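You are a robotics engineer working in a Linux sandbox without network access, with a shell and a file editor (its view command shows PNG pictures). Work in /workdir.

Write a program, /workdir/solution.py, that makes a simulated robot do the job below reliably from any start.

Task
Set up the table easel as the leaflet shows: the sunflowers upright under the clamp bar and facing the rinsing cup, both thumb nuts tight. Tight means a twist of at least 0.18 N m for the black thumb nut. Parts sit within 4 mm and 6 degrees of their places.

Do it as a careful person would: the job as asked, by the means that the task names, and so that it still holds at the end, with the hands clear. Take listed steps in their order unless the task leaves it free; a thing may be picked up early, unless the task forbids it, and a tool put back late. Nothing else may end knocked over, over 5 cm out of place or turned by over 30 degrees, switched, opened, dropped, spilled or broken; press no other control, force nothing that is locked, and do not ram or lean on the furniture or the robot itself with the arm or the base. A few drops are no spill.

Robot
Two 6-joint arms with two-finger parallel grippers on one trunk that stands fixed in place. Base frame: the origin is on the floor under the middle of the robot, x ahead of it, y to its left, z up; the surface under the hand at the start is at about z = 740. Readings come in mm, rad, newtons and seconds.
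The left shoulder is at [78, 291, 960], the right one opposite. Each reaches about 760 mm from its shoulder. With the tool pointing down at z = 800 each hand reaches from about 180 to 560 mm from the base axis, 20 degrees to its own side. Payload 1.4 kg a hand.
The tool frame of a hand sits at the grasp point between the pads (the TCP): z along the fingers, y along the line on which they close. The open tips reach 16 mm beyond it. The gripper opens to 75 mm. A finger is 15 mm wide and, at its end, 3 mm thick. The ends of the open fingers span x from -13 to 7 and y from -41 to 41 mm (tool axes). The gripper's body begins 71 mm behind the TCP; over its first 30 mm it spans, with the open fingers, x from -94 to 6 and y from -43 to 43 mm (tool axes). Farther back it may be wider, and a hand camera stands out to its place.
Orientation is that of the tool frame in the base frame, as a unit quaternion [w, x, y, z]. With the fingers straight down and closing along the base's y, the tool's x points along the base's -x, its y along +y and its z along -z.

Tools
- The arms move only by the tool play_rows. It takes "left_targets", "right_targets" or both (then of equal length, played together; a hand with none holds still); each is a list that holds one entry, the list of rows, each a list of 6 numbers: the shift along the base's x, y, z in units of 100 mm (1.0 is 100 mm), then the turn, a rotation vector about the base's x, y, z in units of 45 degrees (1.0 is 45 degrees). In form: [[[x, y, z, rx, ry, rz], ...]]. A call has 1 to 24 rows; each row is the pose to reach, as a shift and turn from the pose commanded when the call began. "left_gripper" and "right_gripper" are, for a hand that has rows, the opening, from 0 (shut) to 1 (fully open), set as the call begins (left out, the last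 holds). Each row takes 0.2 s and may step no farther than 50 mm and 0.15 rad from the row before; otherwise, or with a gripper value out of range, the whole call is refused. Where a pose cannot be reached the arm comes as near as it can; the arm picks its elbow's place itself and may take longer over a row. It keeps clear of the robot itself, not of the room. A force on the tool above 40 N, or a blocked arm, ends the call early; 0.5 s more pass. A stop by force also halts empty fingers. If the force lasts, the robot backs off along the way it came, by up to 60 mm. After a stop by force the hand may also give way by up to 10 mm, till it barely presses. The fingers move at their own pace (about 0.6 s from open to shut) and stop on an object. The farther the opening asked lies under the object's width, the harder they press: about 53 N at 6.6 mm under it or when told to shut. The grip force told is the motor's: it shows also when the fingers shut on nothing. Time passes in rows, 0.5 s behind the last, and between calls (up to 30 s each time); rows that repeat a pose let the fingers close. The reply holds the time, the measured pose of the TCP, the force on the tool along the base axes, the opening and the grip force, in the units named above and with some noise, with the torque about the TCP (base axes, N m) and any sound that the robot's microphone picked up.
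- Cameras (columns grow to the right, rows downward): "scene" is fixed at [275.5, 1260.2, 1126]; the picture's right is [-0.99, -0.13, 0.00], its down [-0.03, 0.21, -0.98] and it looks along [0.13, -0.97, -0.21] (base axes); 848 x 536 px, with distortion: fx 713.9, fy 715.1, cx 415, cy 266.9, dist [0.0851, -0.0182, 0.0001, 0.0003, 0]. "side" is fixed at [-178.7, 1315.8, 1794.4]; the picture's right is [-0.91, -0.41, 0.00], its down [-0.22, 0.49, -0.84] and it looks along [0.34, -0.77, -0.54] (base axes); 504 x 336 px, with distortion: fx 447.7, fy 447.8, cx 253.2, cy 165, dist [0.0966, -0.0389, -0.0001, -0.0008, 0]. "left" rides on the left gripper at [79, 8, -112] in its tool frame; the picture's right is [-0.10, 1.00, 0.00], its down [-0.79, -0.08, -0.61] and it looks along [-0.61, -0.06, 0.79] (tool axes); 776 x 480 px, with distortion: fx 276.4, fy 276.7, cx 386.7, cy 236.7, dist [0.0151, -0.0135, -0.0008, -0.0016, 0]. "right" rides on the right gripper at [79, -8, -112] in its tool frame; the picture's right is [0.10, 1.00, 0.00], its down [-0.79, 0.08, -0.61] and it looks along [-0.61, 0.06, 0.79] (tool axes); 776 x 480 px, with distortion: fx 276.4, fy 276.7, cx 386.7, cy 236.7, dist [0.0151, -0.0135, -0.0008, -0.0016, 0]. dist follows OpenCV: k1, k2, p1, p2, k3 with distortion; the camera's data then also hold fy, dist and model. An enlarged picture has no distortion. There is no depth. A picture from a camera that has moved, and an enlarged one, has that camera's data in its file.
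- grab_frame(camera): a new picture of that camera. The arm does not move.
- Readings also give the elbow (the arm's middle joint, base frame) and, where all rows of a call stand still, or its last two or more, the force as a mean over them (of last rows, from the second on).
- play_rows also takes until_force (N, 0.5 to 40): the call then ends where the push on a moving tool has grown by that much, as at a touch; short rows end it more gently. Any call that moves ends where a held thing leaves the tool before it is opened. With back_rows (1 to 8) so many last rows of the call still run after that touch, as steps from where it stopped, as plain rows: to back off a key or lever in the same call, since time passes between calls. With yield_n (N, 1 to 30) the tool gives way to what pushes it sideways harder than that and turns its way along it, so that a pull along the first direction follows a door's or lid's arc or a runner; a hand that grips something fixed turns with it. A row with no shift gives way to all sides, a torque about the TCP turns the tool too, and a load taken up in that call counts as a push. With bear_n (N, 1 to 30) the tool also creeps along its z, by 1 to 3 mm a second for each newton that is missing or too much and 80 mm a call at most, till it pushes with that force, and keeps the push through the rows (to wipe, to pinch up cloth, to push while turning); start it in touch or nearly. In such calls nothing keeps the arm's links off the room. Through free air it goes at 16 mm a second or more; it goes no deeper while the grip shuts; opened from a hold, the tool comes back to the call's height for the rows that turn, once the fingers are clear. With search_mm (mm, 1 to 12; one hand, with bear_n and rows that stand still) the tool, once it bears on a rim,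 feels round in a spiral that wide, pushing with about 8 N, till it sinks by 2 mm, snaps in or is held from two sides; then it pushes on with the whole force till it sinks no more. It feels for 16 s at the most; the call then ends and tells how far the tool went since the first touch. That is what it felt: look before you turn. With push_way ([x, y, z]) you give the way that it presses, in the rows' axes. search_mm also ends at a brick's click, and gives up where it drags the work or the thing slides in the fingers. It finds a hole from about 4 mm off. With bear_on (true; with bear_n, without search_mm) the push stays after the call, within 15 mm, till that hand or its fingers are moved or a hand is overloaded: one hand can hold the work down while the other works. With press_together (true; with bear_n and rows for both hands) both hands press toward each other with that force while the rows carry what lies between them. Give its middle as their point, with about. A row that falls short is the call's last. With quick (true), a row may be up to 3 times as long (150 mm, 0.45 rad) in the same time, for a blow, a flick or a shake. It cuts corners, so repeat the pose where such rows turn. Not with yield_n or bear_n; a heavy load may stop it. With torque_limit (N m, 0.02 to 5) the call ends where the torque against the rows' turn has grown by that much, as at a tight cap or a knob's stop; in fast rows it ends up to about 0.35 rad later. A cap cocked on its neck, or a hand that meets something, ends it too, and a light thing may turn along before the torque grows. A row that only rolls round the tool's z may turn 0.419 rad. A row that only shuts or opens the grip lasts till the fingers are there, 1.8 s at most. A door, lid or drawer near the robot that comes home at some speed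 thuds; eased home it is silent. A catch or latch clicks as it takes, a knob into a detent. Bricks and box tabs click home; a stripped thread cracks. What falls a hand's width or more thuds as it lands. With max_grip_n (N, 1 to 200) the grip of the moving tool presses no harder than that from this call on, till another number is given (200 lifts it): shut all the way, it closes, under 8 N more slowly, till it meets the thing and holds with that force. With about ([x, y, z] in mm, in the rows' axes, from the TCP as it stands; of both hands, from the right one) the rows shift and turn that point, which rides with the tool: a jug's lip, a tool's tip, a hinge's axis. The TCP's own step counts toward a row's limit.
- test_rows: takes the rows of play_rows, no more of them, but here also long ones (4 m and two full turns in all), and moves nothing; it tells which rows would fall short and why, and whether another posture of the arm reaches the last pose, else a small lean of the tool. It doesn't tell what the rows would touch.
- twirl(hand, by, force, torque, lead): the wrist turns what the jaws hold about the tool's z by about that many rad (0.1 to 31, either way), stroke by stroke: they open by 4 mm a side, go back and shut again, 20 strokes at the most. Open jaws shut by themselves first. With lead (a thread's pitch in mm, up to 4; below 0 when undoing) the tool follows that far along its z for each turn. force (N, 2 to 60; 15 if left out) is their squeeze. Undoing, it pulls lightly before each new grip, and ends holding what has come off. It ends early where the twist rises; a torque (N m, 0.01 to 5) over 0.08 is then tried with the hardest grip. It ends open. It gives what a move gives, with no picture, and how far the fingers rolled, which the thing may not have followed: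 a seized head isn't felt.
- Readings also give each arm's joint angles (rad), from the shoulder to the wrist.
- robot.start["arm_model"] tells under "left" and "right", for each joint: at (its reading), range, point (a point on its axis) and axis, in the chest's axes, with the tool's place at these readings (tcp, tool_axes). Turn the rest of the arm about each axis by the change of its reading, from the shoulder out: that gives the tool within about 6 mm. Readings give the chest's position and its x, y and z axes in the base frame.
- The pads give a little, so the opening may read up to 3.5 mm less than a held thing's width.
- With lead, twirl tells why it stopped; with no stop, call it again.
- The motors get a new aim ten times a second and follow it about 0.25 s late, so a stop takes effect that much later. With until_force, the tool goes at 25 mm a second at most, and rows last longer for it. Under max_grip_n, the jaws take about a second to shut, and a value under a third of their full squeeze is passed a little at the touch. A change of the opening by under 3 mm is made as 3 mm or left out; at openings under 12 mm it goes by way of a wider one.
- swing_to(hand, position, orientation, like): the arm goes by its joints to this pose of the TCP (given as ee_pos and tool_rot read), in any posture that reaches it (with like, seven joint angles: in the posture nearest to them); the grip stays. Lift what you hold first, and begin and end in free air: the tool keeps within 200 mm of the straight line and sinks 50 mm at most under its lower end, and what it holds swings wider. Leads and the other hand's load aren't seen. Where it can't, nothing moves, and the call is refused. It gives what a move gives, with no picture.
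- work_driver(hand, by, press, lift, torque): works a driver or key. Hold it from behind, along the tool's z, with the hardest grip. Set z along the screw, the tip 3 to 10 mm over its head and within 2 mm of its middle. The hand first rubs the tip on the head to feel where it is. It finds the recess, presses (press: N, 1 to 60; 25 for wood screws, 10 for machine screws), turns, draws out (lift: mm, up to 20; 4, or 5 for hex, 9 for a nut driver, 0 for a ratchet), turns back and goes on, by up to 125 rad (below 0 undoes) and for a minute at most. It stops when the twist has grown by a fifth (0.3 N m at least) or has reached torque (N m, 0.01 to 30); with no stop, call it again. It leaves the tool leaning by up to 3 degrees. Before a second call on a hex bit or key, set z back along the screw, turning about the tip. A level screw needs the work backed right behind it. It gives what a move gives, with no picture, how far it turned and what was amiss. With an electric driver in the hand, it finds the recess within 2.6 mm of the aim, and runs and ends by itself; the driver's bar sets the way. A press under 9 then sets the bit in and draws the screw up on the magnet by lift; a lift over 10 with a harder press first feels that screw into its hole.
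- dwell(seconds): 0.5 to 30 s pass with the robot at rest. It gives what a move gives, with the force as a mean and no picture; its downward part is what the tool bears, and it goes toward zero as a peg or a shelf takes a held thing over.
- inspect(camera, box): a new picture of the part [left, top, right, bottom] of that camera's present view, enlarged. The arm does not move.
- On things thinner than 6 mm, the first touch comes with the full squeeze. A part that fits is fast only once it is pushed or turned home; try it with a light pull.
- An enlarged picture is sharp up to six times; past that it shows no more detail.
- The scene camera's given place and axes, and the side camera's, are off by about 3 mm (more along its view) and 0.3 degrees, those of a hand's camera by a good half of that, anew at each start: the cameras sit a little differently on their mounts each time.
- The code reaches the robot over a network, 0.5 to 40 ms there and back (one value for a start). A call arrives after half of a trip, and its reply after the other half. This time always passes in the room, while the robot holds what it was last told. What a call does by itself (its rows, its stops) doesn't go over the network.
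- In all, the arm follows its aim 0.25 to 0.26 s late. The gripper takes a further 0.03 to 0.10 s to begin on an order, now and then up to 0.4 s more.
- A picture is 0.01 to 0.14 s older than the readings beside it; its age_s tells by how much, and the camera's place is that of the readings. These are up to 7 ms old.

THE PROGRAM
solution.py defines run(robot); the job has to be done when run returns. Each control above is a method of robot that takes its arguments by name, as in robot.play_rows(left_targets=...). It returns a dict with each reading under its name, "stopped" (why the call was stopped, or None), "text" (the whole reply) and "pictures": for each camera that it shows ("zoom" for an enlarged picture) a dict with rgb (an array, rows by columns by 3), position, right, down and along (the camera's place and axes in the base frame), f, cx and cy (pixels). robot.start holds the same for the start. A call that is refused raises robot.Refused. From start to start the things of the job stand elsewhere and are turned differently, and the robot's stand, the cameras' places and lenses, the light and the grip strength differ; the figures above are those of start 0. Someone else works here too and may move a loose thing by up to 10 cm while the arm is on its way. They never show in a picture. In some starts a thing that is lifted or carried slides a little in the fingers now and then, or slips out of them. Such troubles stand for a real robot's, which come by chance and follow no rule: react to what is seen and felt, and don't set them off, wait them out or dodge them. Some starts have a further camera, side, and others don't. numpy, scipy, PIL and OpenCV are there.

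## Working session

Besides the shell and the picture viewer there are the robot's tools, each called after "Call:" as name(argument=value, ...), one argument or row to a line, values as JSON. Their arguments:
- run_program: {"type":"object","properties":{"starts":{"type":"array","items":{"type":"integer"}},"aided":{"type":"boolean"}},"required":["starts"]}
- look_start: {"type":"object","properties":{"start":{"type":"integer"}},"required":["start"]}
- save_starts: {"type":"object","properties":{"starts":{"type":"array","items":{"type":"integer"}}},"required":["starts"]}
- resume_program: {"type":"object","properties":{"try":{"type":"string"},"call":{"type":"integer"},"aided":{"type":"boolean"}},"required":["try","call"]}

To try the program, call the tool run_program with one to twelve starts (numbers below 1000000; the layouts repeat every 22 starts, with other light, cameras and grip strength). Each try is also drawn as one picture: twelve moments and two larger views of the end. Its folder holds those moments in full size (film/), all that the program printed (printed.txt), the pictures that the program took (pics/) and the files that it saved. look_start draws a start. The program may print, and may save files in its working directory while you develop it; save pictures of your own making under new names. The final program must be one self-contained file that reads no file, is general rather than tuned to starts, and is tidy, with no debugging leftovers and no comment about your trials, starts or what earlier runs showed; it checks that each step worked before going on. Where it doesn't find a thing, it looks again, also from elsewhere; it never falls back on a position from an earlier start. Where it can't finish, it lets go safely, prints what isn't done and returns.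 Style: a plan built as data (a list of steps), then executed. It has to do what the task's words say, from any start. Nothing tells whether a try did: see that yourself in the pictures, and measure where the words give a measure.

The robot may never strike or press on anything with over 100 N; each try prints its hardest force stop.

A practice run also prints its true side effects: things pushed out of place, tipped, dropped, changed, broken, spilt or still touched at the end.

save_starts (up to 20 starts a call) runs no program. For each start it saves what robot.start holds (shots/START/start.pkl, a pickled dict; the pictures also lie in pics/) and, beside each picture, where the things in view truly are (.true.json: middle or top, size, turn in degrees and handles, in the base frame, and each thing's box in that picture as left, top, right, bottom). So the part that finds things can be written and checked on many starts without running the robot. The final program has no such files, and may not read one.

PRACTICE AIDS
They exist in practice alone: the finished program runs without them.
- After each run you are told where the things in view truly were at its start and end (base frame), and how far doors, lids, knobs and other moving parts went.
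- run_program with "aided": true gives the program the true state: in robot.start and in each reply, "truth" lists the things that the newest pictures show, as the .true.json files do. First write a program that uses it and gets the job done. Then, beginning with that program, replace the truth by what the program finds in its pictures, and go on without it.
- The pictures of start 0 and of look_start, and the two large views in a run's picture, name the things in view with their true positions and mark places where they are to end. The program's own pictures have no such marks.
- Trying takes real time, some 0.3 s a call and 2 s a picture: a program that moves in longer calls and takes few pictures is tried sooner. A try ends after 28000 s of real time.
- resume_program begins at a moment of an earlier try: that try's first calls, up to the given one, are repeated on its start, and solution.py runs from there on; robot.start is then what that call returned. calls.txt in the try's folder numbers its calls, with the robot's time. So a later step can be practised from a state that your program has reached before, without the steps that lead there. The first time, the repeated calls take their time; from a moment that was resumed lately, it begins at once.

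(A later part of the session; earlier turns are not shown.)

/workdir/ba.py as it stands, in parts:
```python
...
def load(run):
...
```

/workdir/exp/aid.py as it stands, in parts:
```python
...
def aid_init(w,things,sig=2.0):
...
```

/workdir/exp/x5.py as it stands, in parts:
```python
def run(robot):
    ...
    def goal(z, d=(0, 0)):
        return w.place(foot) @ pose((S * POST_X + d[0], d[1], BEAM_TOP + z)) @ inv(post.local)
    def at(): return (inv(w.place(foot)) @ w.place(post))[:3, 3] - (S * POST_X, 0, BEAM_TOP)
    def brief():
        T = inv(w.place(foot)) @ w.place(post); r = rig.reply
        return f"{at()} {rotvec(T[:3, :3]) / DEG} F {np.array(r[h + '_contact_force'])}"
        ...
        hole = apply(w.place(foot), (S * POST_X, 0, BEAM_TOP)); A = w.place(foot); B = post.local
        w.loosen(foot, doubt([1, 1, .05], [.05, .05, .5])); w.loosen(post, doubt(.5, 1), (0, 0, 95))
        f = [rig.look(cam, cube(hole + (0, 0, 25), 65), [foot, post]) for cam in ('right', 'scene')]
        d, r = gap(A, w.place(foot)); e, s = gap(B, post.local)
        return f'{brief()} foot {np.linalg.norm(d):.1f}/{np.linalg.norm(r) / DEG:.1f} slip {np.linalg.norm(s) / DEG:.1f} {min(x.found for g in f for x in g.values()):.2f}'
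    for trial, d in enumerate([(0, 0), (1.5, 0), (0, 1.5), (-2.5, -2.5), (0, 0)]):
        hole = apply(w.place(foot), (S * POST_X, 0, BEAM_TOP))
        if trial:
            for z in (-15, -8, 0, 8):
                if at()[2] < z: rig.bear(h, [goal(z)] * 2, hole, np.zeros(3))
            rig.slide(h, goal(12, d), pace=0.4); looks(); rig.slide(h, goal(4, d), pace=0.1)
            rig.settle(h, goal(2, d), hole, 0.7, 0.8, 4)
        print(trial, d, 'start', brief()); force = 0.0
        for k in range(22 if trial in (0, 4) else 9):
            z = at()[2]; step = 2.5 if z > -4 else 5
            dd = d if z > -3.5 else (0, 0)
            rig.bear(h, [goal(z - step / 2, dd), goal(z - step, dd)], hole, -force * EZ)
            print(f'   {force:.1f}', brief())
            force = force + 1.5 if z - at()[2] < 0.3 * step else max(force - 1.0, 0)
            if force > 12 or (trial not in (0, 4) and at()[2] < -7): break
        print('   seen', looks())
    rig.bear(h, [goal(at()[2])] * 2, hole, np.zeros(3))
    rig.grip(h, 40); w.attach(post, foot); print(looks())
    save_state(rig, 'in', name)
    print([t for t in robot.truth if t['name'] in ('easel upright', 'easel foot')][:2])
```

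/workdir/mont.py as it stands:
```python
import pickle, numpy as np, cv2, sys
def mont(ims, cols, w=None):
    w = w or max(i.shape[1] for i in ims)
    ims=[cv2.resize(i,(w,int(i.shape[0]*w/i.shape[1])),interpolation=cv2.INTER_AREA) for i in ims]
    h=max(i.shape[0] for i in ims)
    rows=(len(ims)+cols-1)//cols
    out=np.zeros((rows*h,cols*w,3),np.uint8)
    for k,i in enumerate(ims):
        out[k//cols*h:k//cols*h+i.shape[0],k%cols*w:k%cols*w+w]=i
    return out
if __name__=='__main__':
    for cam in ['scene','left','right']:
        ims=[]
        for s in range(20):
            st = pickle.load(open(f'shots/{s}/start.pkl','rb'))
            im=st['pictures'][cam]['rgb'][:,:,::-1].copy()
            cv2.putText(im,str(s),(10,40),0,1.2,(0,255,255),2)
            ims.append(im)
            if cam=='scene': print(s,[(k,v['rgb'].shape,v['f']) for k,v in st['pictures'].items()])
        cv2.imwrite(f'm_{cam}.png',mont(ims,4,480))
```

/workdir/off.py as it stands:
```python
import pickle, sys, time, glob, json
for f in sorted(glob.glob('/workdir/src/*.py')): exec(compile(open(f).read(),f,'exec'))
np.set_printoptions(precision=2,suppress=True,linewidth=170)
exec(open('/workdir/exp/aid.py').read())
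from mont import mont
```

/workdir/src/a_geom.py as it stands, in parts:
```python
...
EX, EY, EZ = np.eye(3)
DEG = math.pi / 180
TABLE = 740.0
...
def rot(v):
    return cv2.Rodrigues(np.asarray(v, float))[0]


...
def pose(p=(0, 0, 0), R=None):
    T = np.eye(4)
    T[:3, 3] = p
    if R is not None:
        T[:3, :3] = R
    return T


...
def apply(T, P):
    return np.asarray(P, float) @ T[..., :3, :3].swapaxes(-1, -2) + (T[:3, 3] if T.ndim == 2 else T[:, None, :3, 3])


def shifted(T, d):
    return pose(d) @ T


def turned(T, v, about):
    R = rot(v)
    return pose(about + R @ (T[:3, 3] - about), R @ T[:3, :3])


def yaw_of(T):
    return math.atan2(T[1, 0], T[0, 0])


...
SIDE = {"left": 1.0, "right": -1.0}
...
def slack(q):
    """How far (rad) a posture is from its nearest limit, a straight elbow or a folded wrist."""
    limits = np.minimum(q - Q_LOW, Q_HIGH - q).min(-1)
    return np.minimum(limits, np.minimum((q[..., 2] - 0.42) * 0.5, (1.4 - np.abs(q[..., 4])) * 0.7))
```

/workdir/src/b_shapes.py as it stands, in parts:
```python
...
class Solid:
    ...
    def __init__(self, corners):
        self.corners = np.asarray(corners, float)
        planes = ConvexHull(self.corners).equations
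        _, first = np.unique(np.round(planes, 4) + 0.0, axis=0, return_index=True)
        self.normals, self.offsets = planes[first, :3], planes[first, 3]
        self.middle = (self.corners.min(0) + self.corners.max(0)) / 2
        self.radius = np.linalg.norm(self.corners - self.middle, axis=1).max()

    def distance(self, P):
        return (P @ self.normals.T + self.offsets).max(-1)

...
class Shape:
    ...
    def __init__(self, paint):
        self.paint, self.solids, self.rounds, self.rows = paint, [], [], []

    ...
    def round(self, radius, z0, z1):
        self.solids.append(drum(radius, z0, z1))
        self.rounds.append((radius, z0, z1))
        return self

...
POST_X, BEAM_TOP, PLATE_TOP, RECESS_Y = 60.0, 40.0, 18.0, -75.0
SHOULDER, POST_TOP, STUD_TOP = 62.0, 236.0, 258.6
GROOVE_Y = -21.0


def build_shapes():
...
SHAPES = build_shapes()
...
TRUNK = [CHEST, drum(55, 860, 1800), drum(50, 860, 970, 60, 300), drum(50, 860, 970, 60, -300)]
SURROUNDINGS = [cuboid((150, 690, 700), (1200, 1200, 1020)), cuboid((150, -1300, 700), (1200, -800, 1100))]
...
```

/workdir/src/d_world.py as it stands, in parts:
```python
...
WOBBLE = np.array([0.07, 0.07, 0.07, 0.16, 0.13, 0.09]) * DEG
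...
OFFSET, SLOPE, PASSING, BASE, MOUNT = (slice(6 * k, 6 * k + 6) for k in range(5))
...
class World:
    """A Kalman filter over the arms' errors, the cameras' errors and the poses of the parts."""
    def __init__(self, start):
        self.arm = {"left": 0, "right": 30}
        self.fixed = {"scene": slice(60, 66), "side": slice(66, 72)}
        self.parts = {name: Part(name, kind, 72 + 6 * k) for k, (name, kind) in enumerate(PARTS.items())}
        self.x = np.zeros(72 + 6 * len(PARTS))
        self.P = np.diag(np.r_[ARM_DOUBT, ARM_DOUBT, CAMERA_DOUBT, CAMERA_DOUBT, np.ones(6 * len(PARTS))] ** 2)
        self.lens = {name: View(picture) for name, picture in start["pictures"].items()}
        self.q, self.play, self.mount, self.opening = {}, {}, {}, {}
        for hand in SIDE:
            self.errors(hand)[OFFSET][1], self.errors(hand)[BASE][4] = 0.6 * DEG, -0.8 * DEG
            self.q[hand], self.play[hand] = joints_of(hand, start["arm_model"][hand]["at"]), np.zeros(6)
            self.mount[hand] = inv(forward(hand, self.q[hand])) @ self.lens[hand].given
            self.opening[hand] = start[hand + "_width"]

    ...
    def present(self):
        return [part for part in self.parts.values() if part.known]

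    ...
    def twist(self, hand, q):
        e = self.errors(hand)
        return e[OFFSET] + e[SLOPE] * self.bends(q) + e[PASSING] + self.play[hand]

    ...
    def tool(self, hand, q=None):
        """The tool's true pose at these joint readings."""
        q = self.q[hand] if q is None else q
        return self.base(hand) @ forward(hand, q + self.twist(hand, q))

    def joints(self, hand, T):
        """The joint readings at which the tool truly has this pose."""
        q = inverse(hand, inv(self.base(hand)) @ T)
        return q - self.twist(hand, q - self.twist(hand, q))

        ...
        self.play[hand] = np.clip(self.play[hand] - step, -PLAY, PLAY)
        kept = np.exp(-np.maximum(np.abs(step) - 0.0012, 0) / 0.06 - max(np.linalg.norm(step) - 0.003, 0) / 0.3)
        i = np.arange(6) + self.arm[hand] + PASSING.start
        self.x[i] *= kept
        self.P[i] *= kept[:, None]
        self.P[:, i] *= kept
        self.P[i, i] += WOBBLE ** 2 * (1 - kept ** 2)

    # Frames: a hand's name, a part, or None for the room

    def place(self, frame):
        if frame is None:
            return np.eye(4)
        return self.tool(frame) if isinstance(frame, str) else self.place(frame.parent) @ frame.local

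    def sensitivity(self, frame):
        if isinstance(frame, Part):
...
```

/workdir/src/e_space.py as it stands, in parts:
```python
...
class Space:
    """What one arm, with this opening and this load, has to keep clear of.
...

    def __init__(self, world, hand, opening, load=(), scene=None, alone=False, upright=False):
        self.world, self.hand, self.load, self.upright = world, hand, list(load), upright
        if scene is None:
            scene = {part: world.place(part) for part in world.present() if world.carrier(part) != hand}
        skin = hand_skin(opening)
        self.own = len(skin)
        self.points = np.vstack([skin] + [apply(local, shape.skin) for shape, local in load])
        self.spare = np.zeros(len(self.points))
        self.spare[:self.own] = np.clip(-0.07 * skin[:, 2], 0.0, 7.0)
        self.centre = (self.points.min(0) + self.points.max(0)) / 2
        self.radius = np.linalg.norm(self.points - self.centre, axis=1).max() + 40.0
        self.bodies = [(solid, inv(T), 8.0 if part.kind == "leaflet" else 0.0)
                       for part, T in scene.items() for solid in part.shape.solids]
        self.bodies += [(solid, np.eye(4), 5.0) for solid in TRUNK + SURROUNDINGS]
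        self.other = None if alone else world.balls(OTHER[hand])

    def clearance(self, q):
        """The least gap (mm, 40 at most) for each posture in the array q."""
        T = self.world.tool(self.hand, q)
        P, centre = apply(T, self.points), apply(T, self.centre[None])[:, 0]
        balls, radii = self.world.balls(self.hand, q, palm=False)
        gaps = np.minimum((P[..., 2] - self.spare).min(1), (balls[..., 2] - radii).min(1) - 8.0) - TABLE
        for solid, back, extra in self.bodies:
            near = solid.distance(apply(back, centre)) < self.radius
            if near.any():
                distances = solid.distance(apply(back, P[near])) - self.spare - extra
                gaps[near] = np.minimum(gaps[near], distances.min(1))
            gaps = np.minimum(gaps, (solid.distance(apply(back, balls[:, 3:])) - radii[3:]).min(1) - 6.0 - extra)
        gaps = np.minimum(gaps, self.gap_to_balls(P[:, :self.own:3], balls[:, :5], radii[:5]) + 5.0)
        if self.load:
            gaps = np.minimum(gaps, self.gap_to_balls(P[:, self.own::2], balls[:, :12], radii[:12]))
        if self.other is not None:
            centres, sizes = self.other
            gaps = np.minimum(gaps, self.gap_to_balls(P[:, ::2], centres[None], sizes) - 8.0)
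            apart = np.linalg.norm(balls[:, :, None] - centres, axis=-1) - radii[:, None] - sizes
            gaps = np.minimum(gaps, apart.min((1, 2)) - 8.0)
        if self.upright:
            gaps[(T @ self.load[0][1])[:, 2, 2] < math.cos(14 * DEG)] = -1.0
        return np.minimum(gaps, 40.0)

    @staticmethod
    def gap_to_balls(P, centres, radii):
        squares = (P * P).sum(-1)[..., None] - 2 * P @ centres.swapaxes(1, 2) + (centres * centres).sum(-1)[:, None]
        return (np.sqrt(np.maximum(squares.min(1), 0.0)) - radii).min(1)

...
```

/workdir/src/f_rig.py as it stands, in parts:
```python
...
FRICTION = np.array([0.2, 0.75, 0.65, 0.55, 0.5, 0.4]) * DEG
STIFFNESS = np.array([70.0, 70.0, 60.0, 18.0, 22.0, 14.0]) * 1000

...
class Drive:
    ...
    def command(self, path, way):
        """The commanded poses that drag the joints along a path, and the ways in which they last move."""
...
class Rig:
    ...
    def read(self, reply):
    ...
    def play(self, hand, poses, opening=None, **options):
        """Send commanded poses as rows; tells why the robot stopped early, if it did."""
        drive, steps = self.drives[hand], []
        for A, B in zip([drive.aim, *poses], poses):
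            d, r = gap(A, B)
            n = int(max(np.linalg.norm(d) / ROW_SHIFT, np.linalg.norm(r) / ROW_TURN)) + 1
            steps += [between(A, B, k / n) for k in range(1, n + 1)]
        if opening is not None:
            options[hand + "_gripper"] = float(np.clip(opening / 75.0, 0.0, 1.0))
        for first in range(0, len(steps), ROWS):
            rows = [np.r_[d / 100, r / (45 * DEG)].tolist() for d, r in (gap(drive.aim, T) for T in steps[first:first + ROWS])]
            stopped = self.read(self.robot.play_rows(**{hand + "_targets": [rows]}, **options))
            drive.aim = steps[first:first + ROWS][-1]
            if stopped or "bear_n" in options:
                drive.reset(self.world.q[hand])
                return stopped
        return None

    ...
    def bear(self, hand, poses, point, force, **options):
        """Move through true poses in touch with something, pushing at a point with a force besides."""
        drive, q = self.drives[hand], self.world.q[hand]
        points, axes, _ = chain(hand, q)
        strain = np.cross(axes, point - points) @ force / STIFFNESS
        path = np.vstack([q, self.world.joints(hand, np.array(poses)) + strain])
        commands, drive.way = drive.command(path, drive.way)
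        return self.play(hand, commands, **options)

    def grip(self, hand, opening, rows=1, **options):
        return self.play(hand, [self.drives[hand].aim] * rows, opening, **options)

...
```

```bash
cd /workdir; python3 - <<'EOF'
p='src/f_rig.py'; s=open(p).read()
s=s.replace('''        commands, drive.way = drive.command(path, drive.way)
        return self.play(hand, commands, **options)
''','''        commands, drive.way = drive.command(path, drive.way)
        stopped = self.play(hand, commands, **options)
        self.world.flexed(hand, FLEX * (self.world.q[hand] - path[-1]))
        return stopped
''')
s=s.replace('''STIFFNESS =''','''FLEX = 0.08
STIFFNESS =''')
s=s.replace('''        if opening is not None:
            options''','''        self.world.flexed(hand, np.zeros(6))
        if opening is not None:
            options''')
open(p,'w').write(s)
p='src/d_world.py'; s=open(p).read()
s=s.replace("e[PASSING] + self.play[hand]","e[PASSING] + self.play[hand] + self.flex[hand]")
s=s.replace('''        self.q, self.play, self.mount, self.opening = {}, {}, {}, {}
''','''        self.q, self.play, self.mount, self.opening = {}, {}, {}, {}
        self.flex = {hand: np.zeros(6) for hand in SIDE}
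''')
s=s.replace('''    # Frames: a hand''','''    def flexed(self, hand, flex):
        """The links bend under a push by this much more than the joints read."""
        i = np.arange(6) + self.arm[hand] + PASSING.start
        self.P[i, i] += np.minimum(0.4 * np.abs(flex - self.flex[hand]), WOBBLE) ** 2
        self.flex[hand] = flex

    # Frames: a hand''')
open(p,'w').write(s)
p='exp/x5.py'; s=open(p).read()
a=s.index("        for k in range(22 if"); b=s.index("        print('   seen'")
s=s[:a]+'''        for k in range(18 if trial in (0, 4) else 7):
            z = at()[2]; step = 2.5 if z > -4 else 5
            dd = np.array(d if z > -3.5 else (0, 0), float)
            if force == 0: poses = [goal(z - step / 2, dd), goal(z - step, dd)]
            else:
                poses = [turned(goal(z - step, dd + 3.0 * np.array([math.cos(a), math.sin(a)])), EZ * 1.5 * DEG * math.sin(1.5 * a), hole) for a in np.arange(8) * math.pi / 4 * (-1) ** k] + [goal(z - step, dd)]
            rig.bear(h, poses, hole, -force * EZ)
            print(f'   {force:.1f}', brief())
            force = min(force + 1.0, 4) if z - at()[2] < 0.3 * step else 0
            if at()[2] < -35 or (trial not in (0, 4) and at()[2] < -7): break
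'''+s[b:]
s=s.replace("for z in (-15, -8, 0, 8):","for z in (-29, -22, -15, -8, 0, 8):")
open(p,'w').write(s)
EOF
python3 build.py 900 src/*.py exp/aid.py exp/dev.py exp/x5.py; timeout 100 python3 mock.py 5 | tail -1
```

```text
5 63 99 0.47743844985961914
```

Call:
resume_program(
  try="010_start5",
  call=59,
  aided=true,
)

```text
start 5: the program ran to its end; ended at 157 s after 104 calls; force stops 0; side effects: te upright1 is still touched; picture: runs/015_start5/film.png
truly, at the start (base frame, mm): easel foot middle [441.0, -90.0, 760.0], turned 174.0 degrees; easel upright middle [433.0, 66.0, 747.0], turned -102.0 degrees; easel upright middle [511.0, 156.0, 747.0], turned -83.0 degrees; easel ledge middle [312.0, -341.0, 753.0], turned 86.0 degrees; sunflower canvas middle [583.0, -333.0, 811.0], turned -113.0 degrees; dark clamp bar middle [433.0, -291.0, 749.0], turned 118.0 degrees; easel head bar middle [416.0, 250.0, 747.0], turned 19.0 degrees; rinsing cup middle [566.0, 329.0, 765.0], turned 174.0 degrees; black thumb nut middle [317.0, 393.0, 747.0], turned 122.0 degrees; black thumb nut middle [283.0, 308.0, 747.0], turned 92.0 degrees
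truly, at the end (base frame, mm): easel foot middle [437.0, -86.0, 760.0], turned 169.0 degrees; easel upright middle [494.0, -95.0, 905.0], turned 168.0 degrees; easel upright middle [511.0, 156.0, 747.0], turned -83.0 degrees; easel ledge middle [312.0, -341.0, 753.0], turned 86.0 degrees; sunflower canvas middle [583.0, -333.0, 811.0], turned -113.0 degrees; dark clamp bar middle [433.0, -291.0, 749.0], turned 118.0 degrees; easel head bar middle [416.0, 250.0, 747.0], turned 19.0 degrees; rinsing cup middle [566.0, 329.0, 765.0], turned 174.0 degrees; black thumb nut middle [317.0, 393.0, 747.0], turned 122.0 degrees; black thumb nut middle [283.0, 308.0, 747.0], turned 92.0 degrees; canvas block middle [583.0, -333.0, 749.0], turned -113.0 degrees; leaflet middle [807.0, -168.0, 873.0], turned -89.0 degrees
 1.13 1.22] [ 0.1  -0.12 -0.12] F [-0.4  1.1 -3.3]
   0.0 [ 3.2   0.63 -7.01] [-0.26 -0.72 -0.03] F [-0.5  0.8 -3.6]
   seen [ 2.21 -0.49 -7.58] [-0.33 -0.6   0.5 ] F [-0.5  0.8 -3.6] foot 0.0/0.0 slip 0.5 0.09
3 (-2.5, -2.5) start [-2.94 -1.4   1.52] [-0.05  0.03 -0.03] F [-6.4  2.1 -5.1]
   0.0 [-3.09 -0.86  0.74] [0.14 0.24 0.  ] F [ 2.8 -0.3 -3.6]
   0.0 [-1.13 -1.58 -1.39] [ 0.06 -0.   -0.1 ] F [-1.5  1.  -3.4]
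   0.0 [-1.61 -2.49 -4.54] [-0.19 -0.08  0.13] F [ 3.9 -0.9 -6. ]
   0.0 [-3.99 -0.08 -5.01] [0.23 0.39 0.27] F [-1.1  0.9 -4.4]
   1.0 [  4.07  -2.49 -14.45] [-0.54 -0.86  0.12] F [-8.7  4.5 -3.1]
   seen [  4.2   -1.74 -15.49] [-0.24 -0.94 -0.17] F [-8.7  4.5 -3.1] foot 0.0/0.0 slip 0.4 0.14
4 (0, 0) start [-0.84  1.92  2.92] [ 0.27  0.2  -0.02] F [ 2.9 -0.3 -7.1]
   0.0 [ 0.54 -0.48 -0.56] [-0.19 -0.18 -0.01] F [-9.5  3.5 -4. ]
   0.0 [ 0.76 -0.5  -2.15] [-0.21 -0.16 -0.06] F [-2.1  0.5 -3.4]
   0.0 [ 0.79 -0.86 -2.8 ] [-0.24 -0.24 -0.03] F [ 0.1 -0.2 -2.6]
   1.0 [  5.83  -3.64 -16.84] [-0.77 -1.37  0.45] F [ 6.6 -3.4 -8.9]
   0.0 [  1.86  -1.18 -20.59] [-0.12 -0.11  0.04] F [-1.9  1.5 -4.4]
   0.0 [  2.84  -0.92 -26.31] [-0.12 -0.49 -0.14] F [-3.3  0.5 -2.9]
   0.0 [  1.18  -0.14 -26.32] [ 0.02 -0.37 -0.07] F [-2.1  0.7 -1.5]
   1.0 [  2.61   1.51 -26.26] [ 0.46 -0.92 -0.27] F [10.4 -4.5 -7.9]
   2.0 [  7.87  -0.15 -30.49] [ 0.38 -2.   -0.66] F [-9.6  5.2 -1.6]
   0.0 [  8.34  -0.43 -31.21] [ 0.28 -2.07 -0.68] F [ 1.3  0.8 -2.5]
   1.0 [  6.75   3.68 -24.25] [ 1.57 -1.14 -1.26] F [-2.1  1.9 -1.6]
   2.0 [  5.53   5.37 -13.7 ] [ 1.6  -1.27 -1.49] F [ 6.1 -3.4 -1.6]
   3.0 [ 6.24  4.03 -6.42] [ 1.38 -0.92 -1.51] F [-9.   3.8  2. ]
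   4.0 [ 6.55  2.83 -7.05] [ 0.94 -1.32 -1.22] F [ 5.  -1.6 -2.6]
   4.0 [ 7.38  2.17 -6.56] [ 0.88 -1.35 -1.21] F [-2.5  1.9  1.6]
   4.0 [ 7.02  2.46 -5.18] [ 1.02 -1.01 -1.24] F [ 4.2 -3.9 -4.4]
   4.0 [ 7.35  2.17 -4.26] [ 0.73 -1.49 -1.06] F [-10.2   4.4   3.1]
   4.0 [ 7.25  2.17 -3.73] [ 0.75 -1.61 -0.99] F [ 6.7 -2.4 -2.6]
   seen [ 0.03 -0.16 -5.99] [-0.56 -0.52  0.89] F [ 6.7 -2.4 -2.6] foot 7.2/3.6 slip 2.4 0.95
[-1.82  8.3  10.14] [ 1.84  1.23 -1.79] F [ 0.1  0.2 -1.4] foot 0.4/0.2 slip 0.1 0.15
## saved in at call 163
[{'name': 'easel foot', 'centre': [437.0, -86.0, 760.0], 'size': [220.0, 170.0, 40.0], 'yaw': 169.0, 'tilt': 0, 'foot_top_z': [740.0, 780.0]}, {'name': 'easel upright', 'centre': [494.0, -95.0, 905.0], 'size': [26.0, 14.0, 259.0], 'yaw': 168.0, 'tilt': 14, 'foot_top_z': [777.0, 1032.0]}]
```

```bash
cd /workdir; head -n 32 $(ls -d runs/*_start5 | tail -1)/printed.txt | cut -c1-130
```

```text
0 (0, 0) start [ 0.08 -0.08  2.35] [0.17 0.03 0.  ] F [-4.4  1.4  0.3]
   0.0 [ 0.85 -0.82 -0.56] [-0.09 -0.22 -0.07] F [-1.7  0.7  1. ]
   0.0 [ 0.4  -0.66 -1.91] [-0.05 -0.12 -0.07] F [-2.8  0.5  1.4]
   0.0 [ 0.26 -0.57 -1.77] [-0.02 -0.06 -0.07] F [-1.5  1.1  1.7]
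   1.0 [-1.61  1.12 -0.69] [ 0.34  0.35 -0.44] F [ 9.8 -5.6 -3. ]
   2.0 [ -0.44  -2.69 -11.36] [-0.48 -0.15  0.78] F [-7.1  2.5  2.7]
   0.0 [ -0.41  -0.02 -16.04] [-0.05 -0.55  0.03] F [-1.5  1.7  0.9]
   0.0 [ -0.31  -0.27 -17.79] [ 0.06 -0.12  0.02] F [-3.1  0.7  1.9]
   0.0 [  0.2   -0.48 -19.97] [ 0.   -0.26  0.01] F [-3.2  1.3  1.7]
   0.0 [  0.09  -0.36 -21.55] [ 0.05 -0.13  0.01] F [-2.6  2.6  2.2]
   0.0 [  0.24  -0.54 -24.32] [ 0.03 -0.18  0.01] F [-0.3  1.3  1.5]
   0.0 [ -0.28  -0.64 -28.78] [-0.09 -0.07 -0.07] F [-6.4  3.9  0.6]
   0.0 [ -0.69  -0.4  -31.91] [-0.12 -0.26 -0.05] F [-9.3  5.   2.3]
   0.0 [ -0.34   0.06 -33.61] [ 0.05 -0.25  0.01] F [-0.1 -0.6 -0.8]
   0.0 [ -0.82   0.21 -34.48] [ 0.1  -0.11 -0.  ] F [-4.2  1.5  1.1]
   1.0 [ -1.55   1.1  -34.74] [ 0.49  0.56 -0.35] F [-1.  -0.1  1.7]
   2.0 [ -1.8    2.27 -34.07] [ 1.06  0.61 -0.65] F [ 5.3 -2.1  0.1]
   3.0 [ -0.6    0.39 -35.65] [ 0.81  0.54 -0.58] F [-8.2  5.1  5.6]
   seen [ -0.27   0.27 -36.37] [0.6  0.08 1.63] F [-8.2  5.1  5.6] foot 2.5/1.5 slip 0.6 0.74
1 (1.5, 0) start [ 1.69 -2.3  -3.88] [-0.44 -0.32  0.47] F [ 3.6 -2.4 -8.6]
   0.0 [  4.06  -2.45 -14.3 ] [-0.6  -1.06  0.29] F [ 0.   0.7 -5.3]
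   seen [  4.01  -3.08 -15.84] [-0.66 -0.96  0.84] F [ 0.   0.7 -5.3] foot 0.0/0.0 slip 0.6 0.11
2 (0, 1.5) start [1.39 1.13 1.22] [ 0.1  -0.12 -0.12] F [-0.4  1.1 -3.3]
   0.0 [ 3.2   0.63 -7.01] [-0.26 -0.72 -0.03] F [-0.5  0.8 -3.6]
   seen [ 2.21 -0.49 -7.58] [-0.33 -0.6   0.5 ] F [-0.5  0.8 -3.6] foot 0.0/0.0 slip 0.5 0.09
3 (-2.5, -2.5) start [-2.94 -1.4   1.52] [-0.05  0.03 -0.03] F [-6.4  2.1 -5.1]
   0.0 [-3.09 -0.86  0.74] [0.14 0.24 0.  ] F [ 2.8 -0.3 -3.6]
   0.0 [-1.13 -1.58 -1.39] [ 0.06 -0.   -0.1 ] F [-1.5  1.  -3.4]
   0.0 [-1.61 -2.49 -4.54] [-0.19 -0.08  0.13] F [ 3.9 -0.9 -6. ]
   0.0 [-3.99 -0.08 -5.01] [0.23 0.39 0.27] F [-1.1  0.9 -4.4]
   1.0 [  4.07  -2.49 -14.45] [-0.54 -0.86  0.12] F [-8.7  4.5 -3.1]
   seen [  4.2   -1.74 -15.49] [-0.24 -0.94 -0.17] F [-8.7  4.5 -3.1] foot 0.0/0.0 slip 0.4 0.14
```

```bash
cd /workdir; python3 - <<'EOF'
p='src/e_space.py'; s=open(p).read()
a=s.index("    def clearance(self, q):"); b=s.index("        gaps = np.minimum(gaps, self.gap_to_balls(P[:, :self.own:3]")
s=s[:a]+'''    def hand_clearance(self, T):
        """The least gap (mm, 40 at most) between the hand or its load and the things around, for an array of poses."""
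        P, centre = apply(T, self.points), apply(T, self.centre[None])[:, 0]
        gaps = np.minimum((P[..., 2] - self.spare).min(1) - TABLE, 40.0)
        for solid, back, extra in self.bodies:
            near = solid.distance(apply(back, centre)) < self.radius
            if near.any():
                distances = solid.distance(apply(back, P[near])) - self.spare - extra
                gaps[near] = np.minimum(gaps[near], distances.min(1))
        return gaps

    def clearance(self, q):
        """The same for the whole arm, for an array of postures."""
        T = self.world.tool(self.hand, q)
        P = apply(T, self.points)
        balls, radii = self.world.balls(self.hand, q, palm=False)
        gaps = np.minimum(self.hand_clearance(T), (balls[..., 2] - radii).min(1) - 8.0 - TABLE)
        for solid, back, extra in self.bodies:
            gaps = np.minimum(gaps, (solid.distance(apply(back, balls[:, 3:])) - radii[3:]).min(1) - 6.0 - extra)
'''+s[b:]
s=s.replace("        return np.minimum(gaps, 40.0)\n\n    @staticmethod","        return gaps\n\n    @staticmethod")
s=s.replace("def __init__(self, world, hand, opening, load=(), scene=None, alone=False, upright=False):","def __init__(self, world, hand, opening, load=(), scene=None, alone=False, upright=False, trunk=True):")
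s=s.replace("for solid in TRUNK + SURROUNDINGS]","for solid in TRUNK + SURROUNDINGS if trunk]")
open(p,'w').write(s)
p='src/b_shapes.py'; s=open(p).read()
s=s.replace("GROOVE_Y = -21.0\n","GROOVE_Y = -21.0\nMORTISE, LEDGE_GROOVE, CLAMP_GROOVE, RECESS = 36.0, 8.0, 7.0, 8.0\n")
open(p,'w').write(s)
EOF
cat > src/g_grasps.py <<'EOF'
# ---------------------------------------------------------------- grasps and seats

PAD = np.array([-1.0, 0.0, 8.0])
Grasps = namedtuple("Grasps", "poses widths worth")
Seat = namedtuple("Seat", "pose entry")


def turns_of(count):
    return np.array([pose(R=rot(EZ * 2 * math.pi * k / count)) for k in range(count)])


SYMMETRY = {kind: turns_of(dict(post=2, head=2, cup=24, nut=24).get(kind, 1)) for kind in SHAPES}


def grasp_pose(point, closing, down, lean):
    along = rot(closing * lean) @ down
    return pose(point, np.column_stack([np.cross(closing, along), closing, along])) @ pose(-PAD)


def build_grasps(kind):
    """Tool poses in a part's frame, as an array [grasp, symmetry], with their widths and how good they are."""
    found = []

    def add(point, closing, down, leans, width, worth, lift=True, sides=(1, -1)):
        for lean in np.array(leans) * DEG:
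            rise = -down * 8.0 * (abs(math.cos(lean)) + abs(math.sin(lean))) * lift
            for side in sides:
                found.append((grasp_pose(point + rise, side * closing, down, side * lean), width, worth - 0.3 * lean ** 2))

    leans = (-52, -46, -38, -28, -15, 0, 15, 28, 38, 46, 52)
    if kind == "post":
        for z in (45, 80, 105, 135, 170, 205):
            add(np.array([0, -4.5, z]), EX, EY, (-30, -20, -10, 0, 10, 20, 35, 48), 26 if z < SHOULDER else 18, -abs(z - 90) / 200)
    elif kind in ("cup", "nut"):
        width, floor = (48, 24.0) if kind == "cup" else (28, 3.0)
        add(floor * EZ, EY, -EZ, leans, width, 0.0, sides=(1,))
    elif kind == "canvas":
        for x in (-78, -30, -15, 0, 15, 30, 78):
            add(np.array([x, 0, 112.0]), EY, -EZ, leans, 15, -abs(x) / 200, lift=False)
        for x, z in ((81, 115), (81, 85), (-81, 115), (-81, 85)):
            add(np.array([x, 0.0, z]), EY, -EZ, np.sign(x) * np.array([62, 72, 82, 92, 102]), 15, -0.1, lift=False)
    else:
        middle, width, floor, spots, arm = dict(foot=(0, 44, 21, (0, 30, 60, 95), 90), ledge=(-11, 50, 4, (0, 30, 86, 96), 250),
                                                clamp=(-12, 52, 3, (0, 25, 50, 70), 200), head=(0, 24, 2.5, (0, 30, 72), 200))[kind]
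        for x in sorted({sign * spot for spot in spots for sign in (1, -1)}):
            add(np.array([x, middle, floor]), EY, -EZ, leans, width, -abs(x) / arm, sides=(1,) if kind == "head" else (1, -1))
    poses, widths, worth = (np.array(column) for column in zip(*found))
    return Grasps(SYMMETRY[kind] @ poses[:, None], widths, worth)


GRASPS = {kind: build_grasps(kind) for kind in ("foot", "post", "ledge", "canvas", "clamp", "head", "nut", "cup")}


def build_seats():
    """Where each part belongs in the foot's frame, and from how high above it goes straight down."""
    base = BEAM_TOP - MORTISE
    canvas = base + SHOULDER + 26 - LEDGE_GROOVE
    rows = dict(post1=(-POST_X, 0, base, BEAM_TOP), post2=(POST_X, 0, base, BEAM_TOP),
                ledge=(0, 0, base + SHOULDER, base + STUD_TOP), canvas=(0, GROOVE_Y, canvas, canvas + LEDGE_GROOVE),
                clamp=(0, 0, canvas + 130 - CLAMP_GROOVE, base + STUD_TOP), head=(0, 0, base + POST_TOP, base + STUD_TOP),
                nut1=(-POST_X, 0, base + POST_TOP + 14, base + STUD_TOP), nut2=(POST_X, 0, base + POST_TOP + 14, base + STUD_TOP),
                cup=(0, RECESS_Y, PLATE_TOP - RECESS, PLATE_TOP))
    return {name: Seat(pose((x, y, z)), top - z) for name, (x, y, z, top) in rows.items()}


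SEATS = build_seats()
EOF
cat > t3.py <<'EOF'
exec(open('/workdir/off.py').read())
def world(n):
    st=pickle.load(open(f'shots/{n}/start.pkl','rb')); w=World(st); th=[]
    for f in glob.glob(f'shots/{n}/pics/*.true.json'): th+=json.load(open(f))['things']
    aid_init(w,th); return w
def pick_ok(w,part,hand,ignore=()):
    G=GRASPS[part.kind]; T=(w.place(part)@G.poses).reshape(-1,4,4)
    q=w.joints(hand,T); s=np.minimum(slack(q),slack(w.joints(hand,shifted(T,25*EZ)))); ok=s>0.02
    sp=Space(w,hand,min(G.widths.max()+14,75),scene={p:w.place(p) for p in w.present() if p.name not in ignore},alone=True)
    c=np.full(len(T),-9.); 
    if ok.any(): c[ok]=sp.clearance(q[ok])
    return np.where(ok&(c>1),s,-1).reshape(G.poses.shape[:2])
if __name__=='__main__':
  for n in range(20):
    w=world(n); t=time.time(); out=[]; gone=[]
    for name in ['foot']+list(SEATS):
        p=w.parts[name]; r=[]
        for h in SIDE:
            s=pick_ok(w,p,h,gone).max(1); r.append((s>0).sum())
        gone.append(name)
        out.append(f'{name[:3]} {r[0]}/{r[1]}'+('!!!' if not sum(r) else ''))
    print(n,' '.join(out),f'{time.time()-t:.1f}s')
EOF
timeout 500 python3 t3.py
```

```text
0 foo 0/45 pos 35/25 pos 29/4 led 0/59 can 0/115 cla 27/101 hea 30/0 nut 8/8 nut 8/5 cup 11/2 0.5s
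1 foo 18/38 pos 46/21 pos 39/7 led 0/3 can 0/70 cla 0/85 hea 39/0 nut 8/2 nut 1/1 cup 10/0 0.2s
2 foo 28/24 pos 32/2 pos 35/0 led 11/83 can 0/50 cla 0/107 hea 23/0 nut 1/0 nut 8/5 cup 11/0 0.3s
3 foo 10/45 pos 19/14 pos 28/13 led 0/38 can 0/0!!! cla 0/43 hea 19/0 nut 8/8 nut 8/8 cup 11/0 0.3s
4 foo 0/43 pos 24/23 pos 23/9 led 2/73 can 0/0!!! cla 0/88 hea 28/10 nut 8/8 nut 6/0 cup 11/2 0.2s
5 foo 20/38 pos 33/36 pos 30/6 led 5/85 can 0/52 cla 5/80 hea 29/1 nut 8/0 nut 8/2 cup 11/0 0.3s
6 foo 17/49 pos 25/24 pos 33/22 led 0/74 can 0/67 cla 0/103 hea 38/0 nut 8/0 nut 8/8 cup 11/1 0.3s
7 foo 0/24 pos 30/9 pos 39/6 led 0/83 can 1/36 cla 0/57 hea 28/0 nut 8/0 nut 8/0 cup 11/0 0.2s
8 foo 32/29 pos 37/14 pos 38/5 led 20/84 can 0/0!!! cla 0/50 hea 22/0 nut 8/0 nut 8/1 cup 7/0 0.3s
9 foo 15/26 pos 17/13 pos 24/9 led 0/87 can 0/0!!! cla 0/92 hea 25/9 nut 8/0 nut 7/8 cup 0/0!!! 0.2s
10 foo 26/25 pos 39/15 pos 40/0 led 30/65 can 0/72 cla 1/103 hea 18/0 nut 8/0 nut 8/0 cup 11/0 0.3s
11 foo 6/0 pos 20/6 pos 24/4 led 1/92 can 0/0!!! cla 0/79 hea 20/0 nut 8/1 nut 8/2 cup 11/0 0.2s
12 foo 0/30 pos 27/15 pos 32/8 led 0/68 can 0/0!!! cla 0/90 hea 21/0 nut 8/0 nut 8/3 cup 3/0 0.2s
13 foo 7/56 pos 35/29 pos 36/22 led 0/72 can 0/78 cla 0/67 hea 25/3 nut 8/2 nut 8/2 cup 5/3 0.3s
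14 foo 26/66 pos 34/27 pos 37/11 led 2/80 can 0/0!!! cla 0/105 hea 31/0 nut 8/0 nut 2/6 cup 11/1 0.3s
15 foo 0/40 pos 13/32 pos 25/34 led 0/52 can 0/35 cla 8/61 hea 39/12 nut 3/8 nut 8/7 cup 11/11 0.4s
16 foo 26/24 pos 32/21 pos 37/12 led 23/72 can 0/108 cla 0/59 hea 39/5 nut 5/0 nut 8/0 cup 11/0 0.3s
17 foo 0/42 pos 31/25 pos 39/13 led 0/81 can 0/71 cla 19/81 hea 28/0 nut 8/0 nut 8/8 cup 8/0 0.3s
18 foo 13/0 pos 37/18 pos 35/1 led 23/85 can 0/7 cla 0/44 hea 14/0 nut 8/0 nut 8/1 cup 11/1 0.3s
19 foo 0/41 pos 25/31 pos 29/18 led 0/55 can 0/0!!! cla 0/90 hea 0/0!!! nut 8/2 nut 8/8 cup 6/0 0.2s
```

```bash
cd /workdir; cat > t4.py <<'EOF'
exec(open('/workdir/t3.py').read().split("if __name__")[0])
for n in range(20):
    w=world(n); p=w.parts['canvas']; G=GRASPS['canvas']; out=[]
    P=G.poses[:,0]; pad=apply(P,PAD[None])[:,0]
    sp=Space(w,'right',45,scene={o:w.place(o) for o in w.present() if o.name in('block','leaflet')},alone=True)
    for tilt in (0,6,12,18,24,30,36):
        R=pose(R=rot(EX*tilt*DEG))
        T=w.place(p)@np.array([pose(c)@R@pose(-c)@g for c,g in zip(pad,P)])
        q=w.joints('right',T); ok=(slack(q)>0.02)&(slack(w.joints('right',shifted(T,20*EZ)))>0.01)
        if ok.any(): ok[ok]=sp.clearance(q[ok])>2
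        mid=ok&(abs(pad[:,0])<40)
        out.append(f'{tilt}:{ok.sum()}/{mid.sum()}')
    print(n,w.place(p)[:2,3],round(yaw_of(w.place(p))/DEG),' '.join(out))
EOF
timeout 500 python3 t4.py
```

```text
0 [ 433. -385.] -106 0:141/105 6:141/103 12:140/102 18:139/100 24:138/99 30:137/98 36:135/96
1 [ 538. -328.] -93 0:91/65 6:130/98 12:142/106 18:144/107 24:144/106 30:146/106 36:145/106
2 [ 609. -300.] -123 0:56/35 6:61/39 12:69/44 18:76/50 24:79/52 30:84/56 36:90/58
3 [ 611. -476.] -116 0:0/0 6:0/0 12:0/0 18:67/48 24:99/71 30:116/84 36:124/89
4 [ 651. -453.] -98 0:0/0 6:0/0 12:0/0 18:0/0 24:43/31 30:86/62 36:110/79
5 [ 583. -333.] -113 0:66/44 6:89/58 12:103/67 18:105/69 24:109/72 30:113/75 36:116/77
6 [ 537. -454.] -78 0:78/53 6:82/56 12:86/58 18:88/60 24:96/63 30:98/64 36:101/66
7 [ 607. -353.] -57 0:38/19 6:42/22 12:49/27 18:54/30 24:60/35 30:67/41 36:77/50
8 [ 575. -308.] -92 0:0/0 6:85/59 12:124/93 18:138/104 24:143/107 30:144/107 36:146/107
9 [ 632. -372.] -102 0:0/0 6:0/0 12:0/0 18:61/44 24:100/72 30:122/89 36:131/96
10 [ 546. -279.] -102 0:88/61 6:107/72 12:116/79 18:121/82 24:120/84 30:125/87 36:127/89
11 [ 684. -417.] -120 0:0/0 6:0/0 12:0/0 18:0/0 24:44/32 30:80/55 36:91/62
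12 [ 637. -415.] -78 0:0/0 6:33/21 12:63/41 18:81/52 24:91/59 30:95/62 36:100/65
13 [ 505. -478.] -93 0:92/62 6:104/70 12:110/74 18:116/78 24:118/80 30:121/82 36:123/84
14 [ 608. -396.] -110 0:0/0 6:0/0 12:69/52 18:99/72 24:112/80 30:118/83 36:122/86
15 [ 488. -584.] -54 0:37/23 6:39/24 12:40/25 18:41/26 24:41/26 30:41/27 36:41/27
16 [ 485. -357.] -101 0:134/101 6:140/105 12:141/104 18:141/103 24:142/103 30:142/101 36:142/101
17 [ 531. -471.] -87 0:85/55 6:96/63 12:100/66 18:105/69 24:107/70 30:112/74 36:114/75
18 [ 575. -368.] -107 0:21/15 6:85/63 12:109/77 18:120/85 24:123/87 30:130/91 36:133/94
19 [ 649. -394.] -83 0:0/0 6:0/0 12:0/0 18:64/47 24:87/61 30:100/69 36:108/72
```

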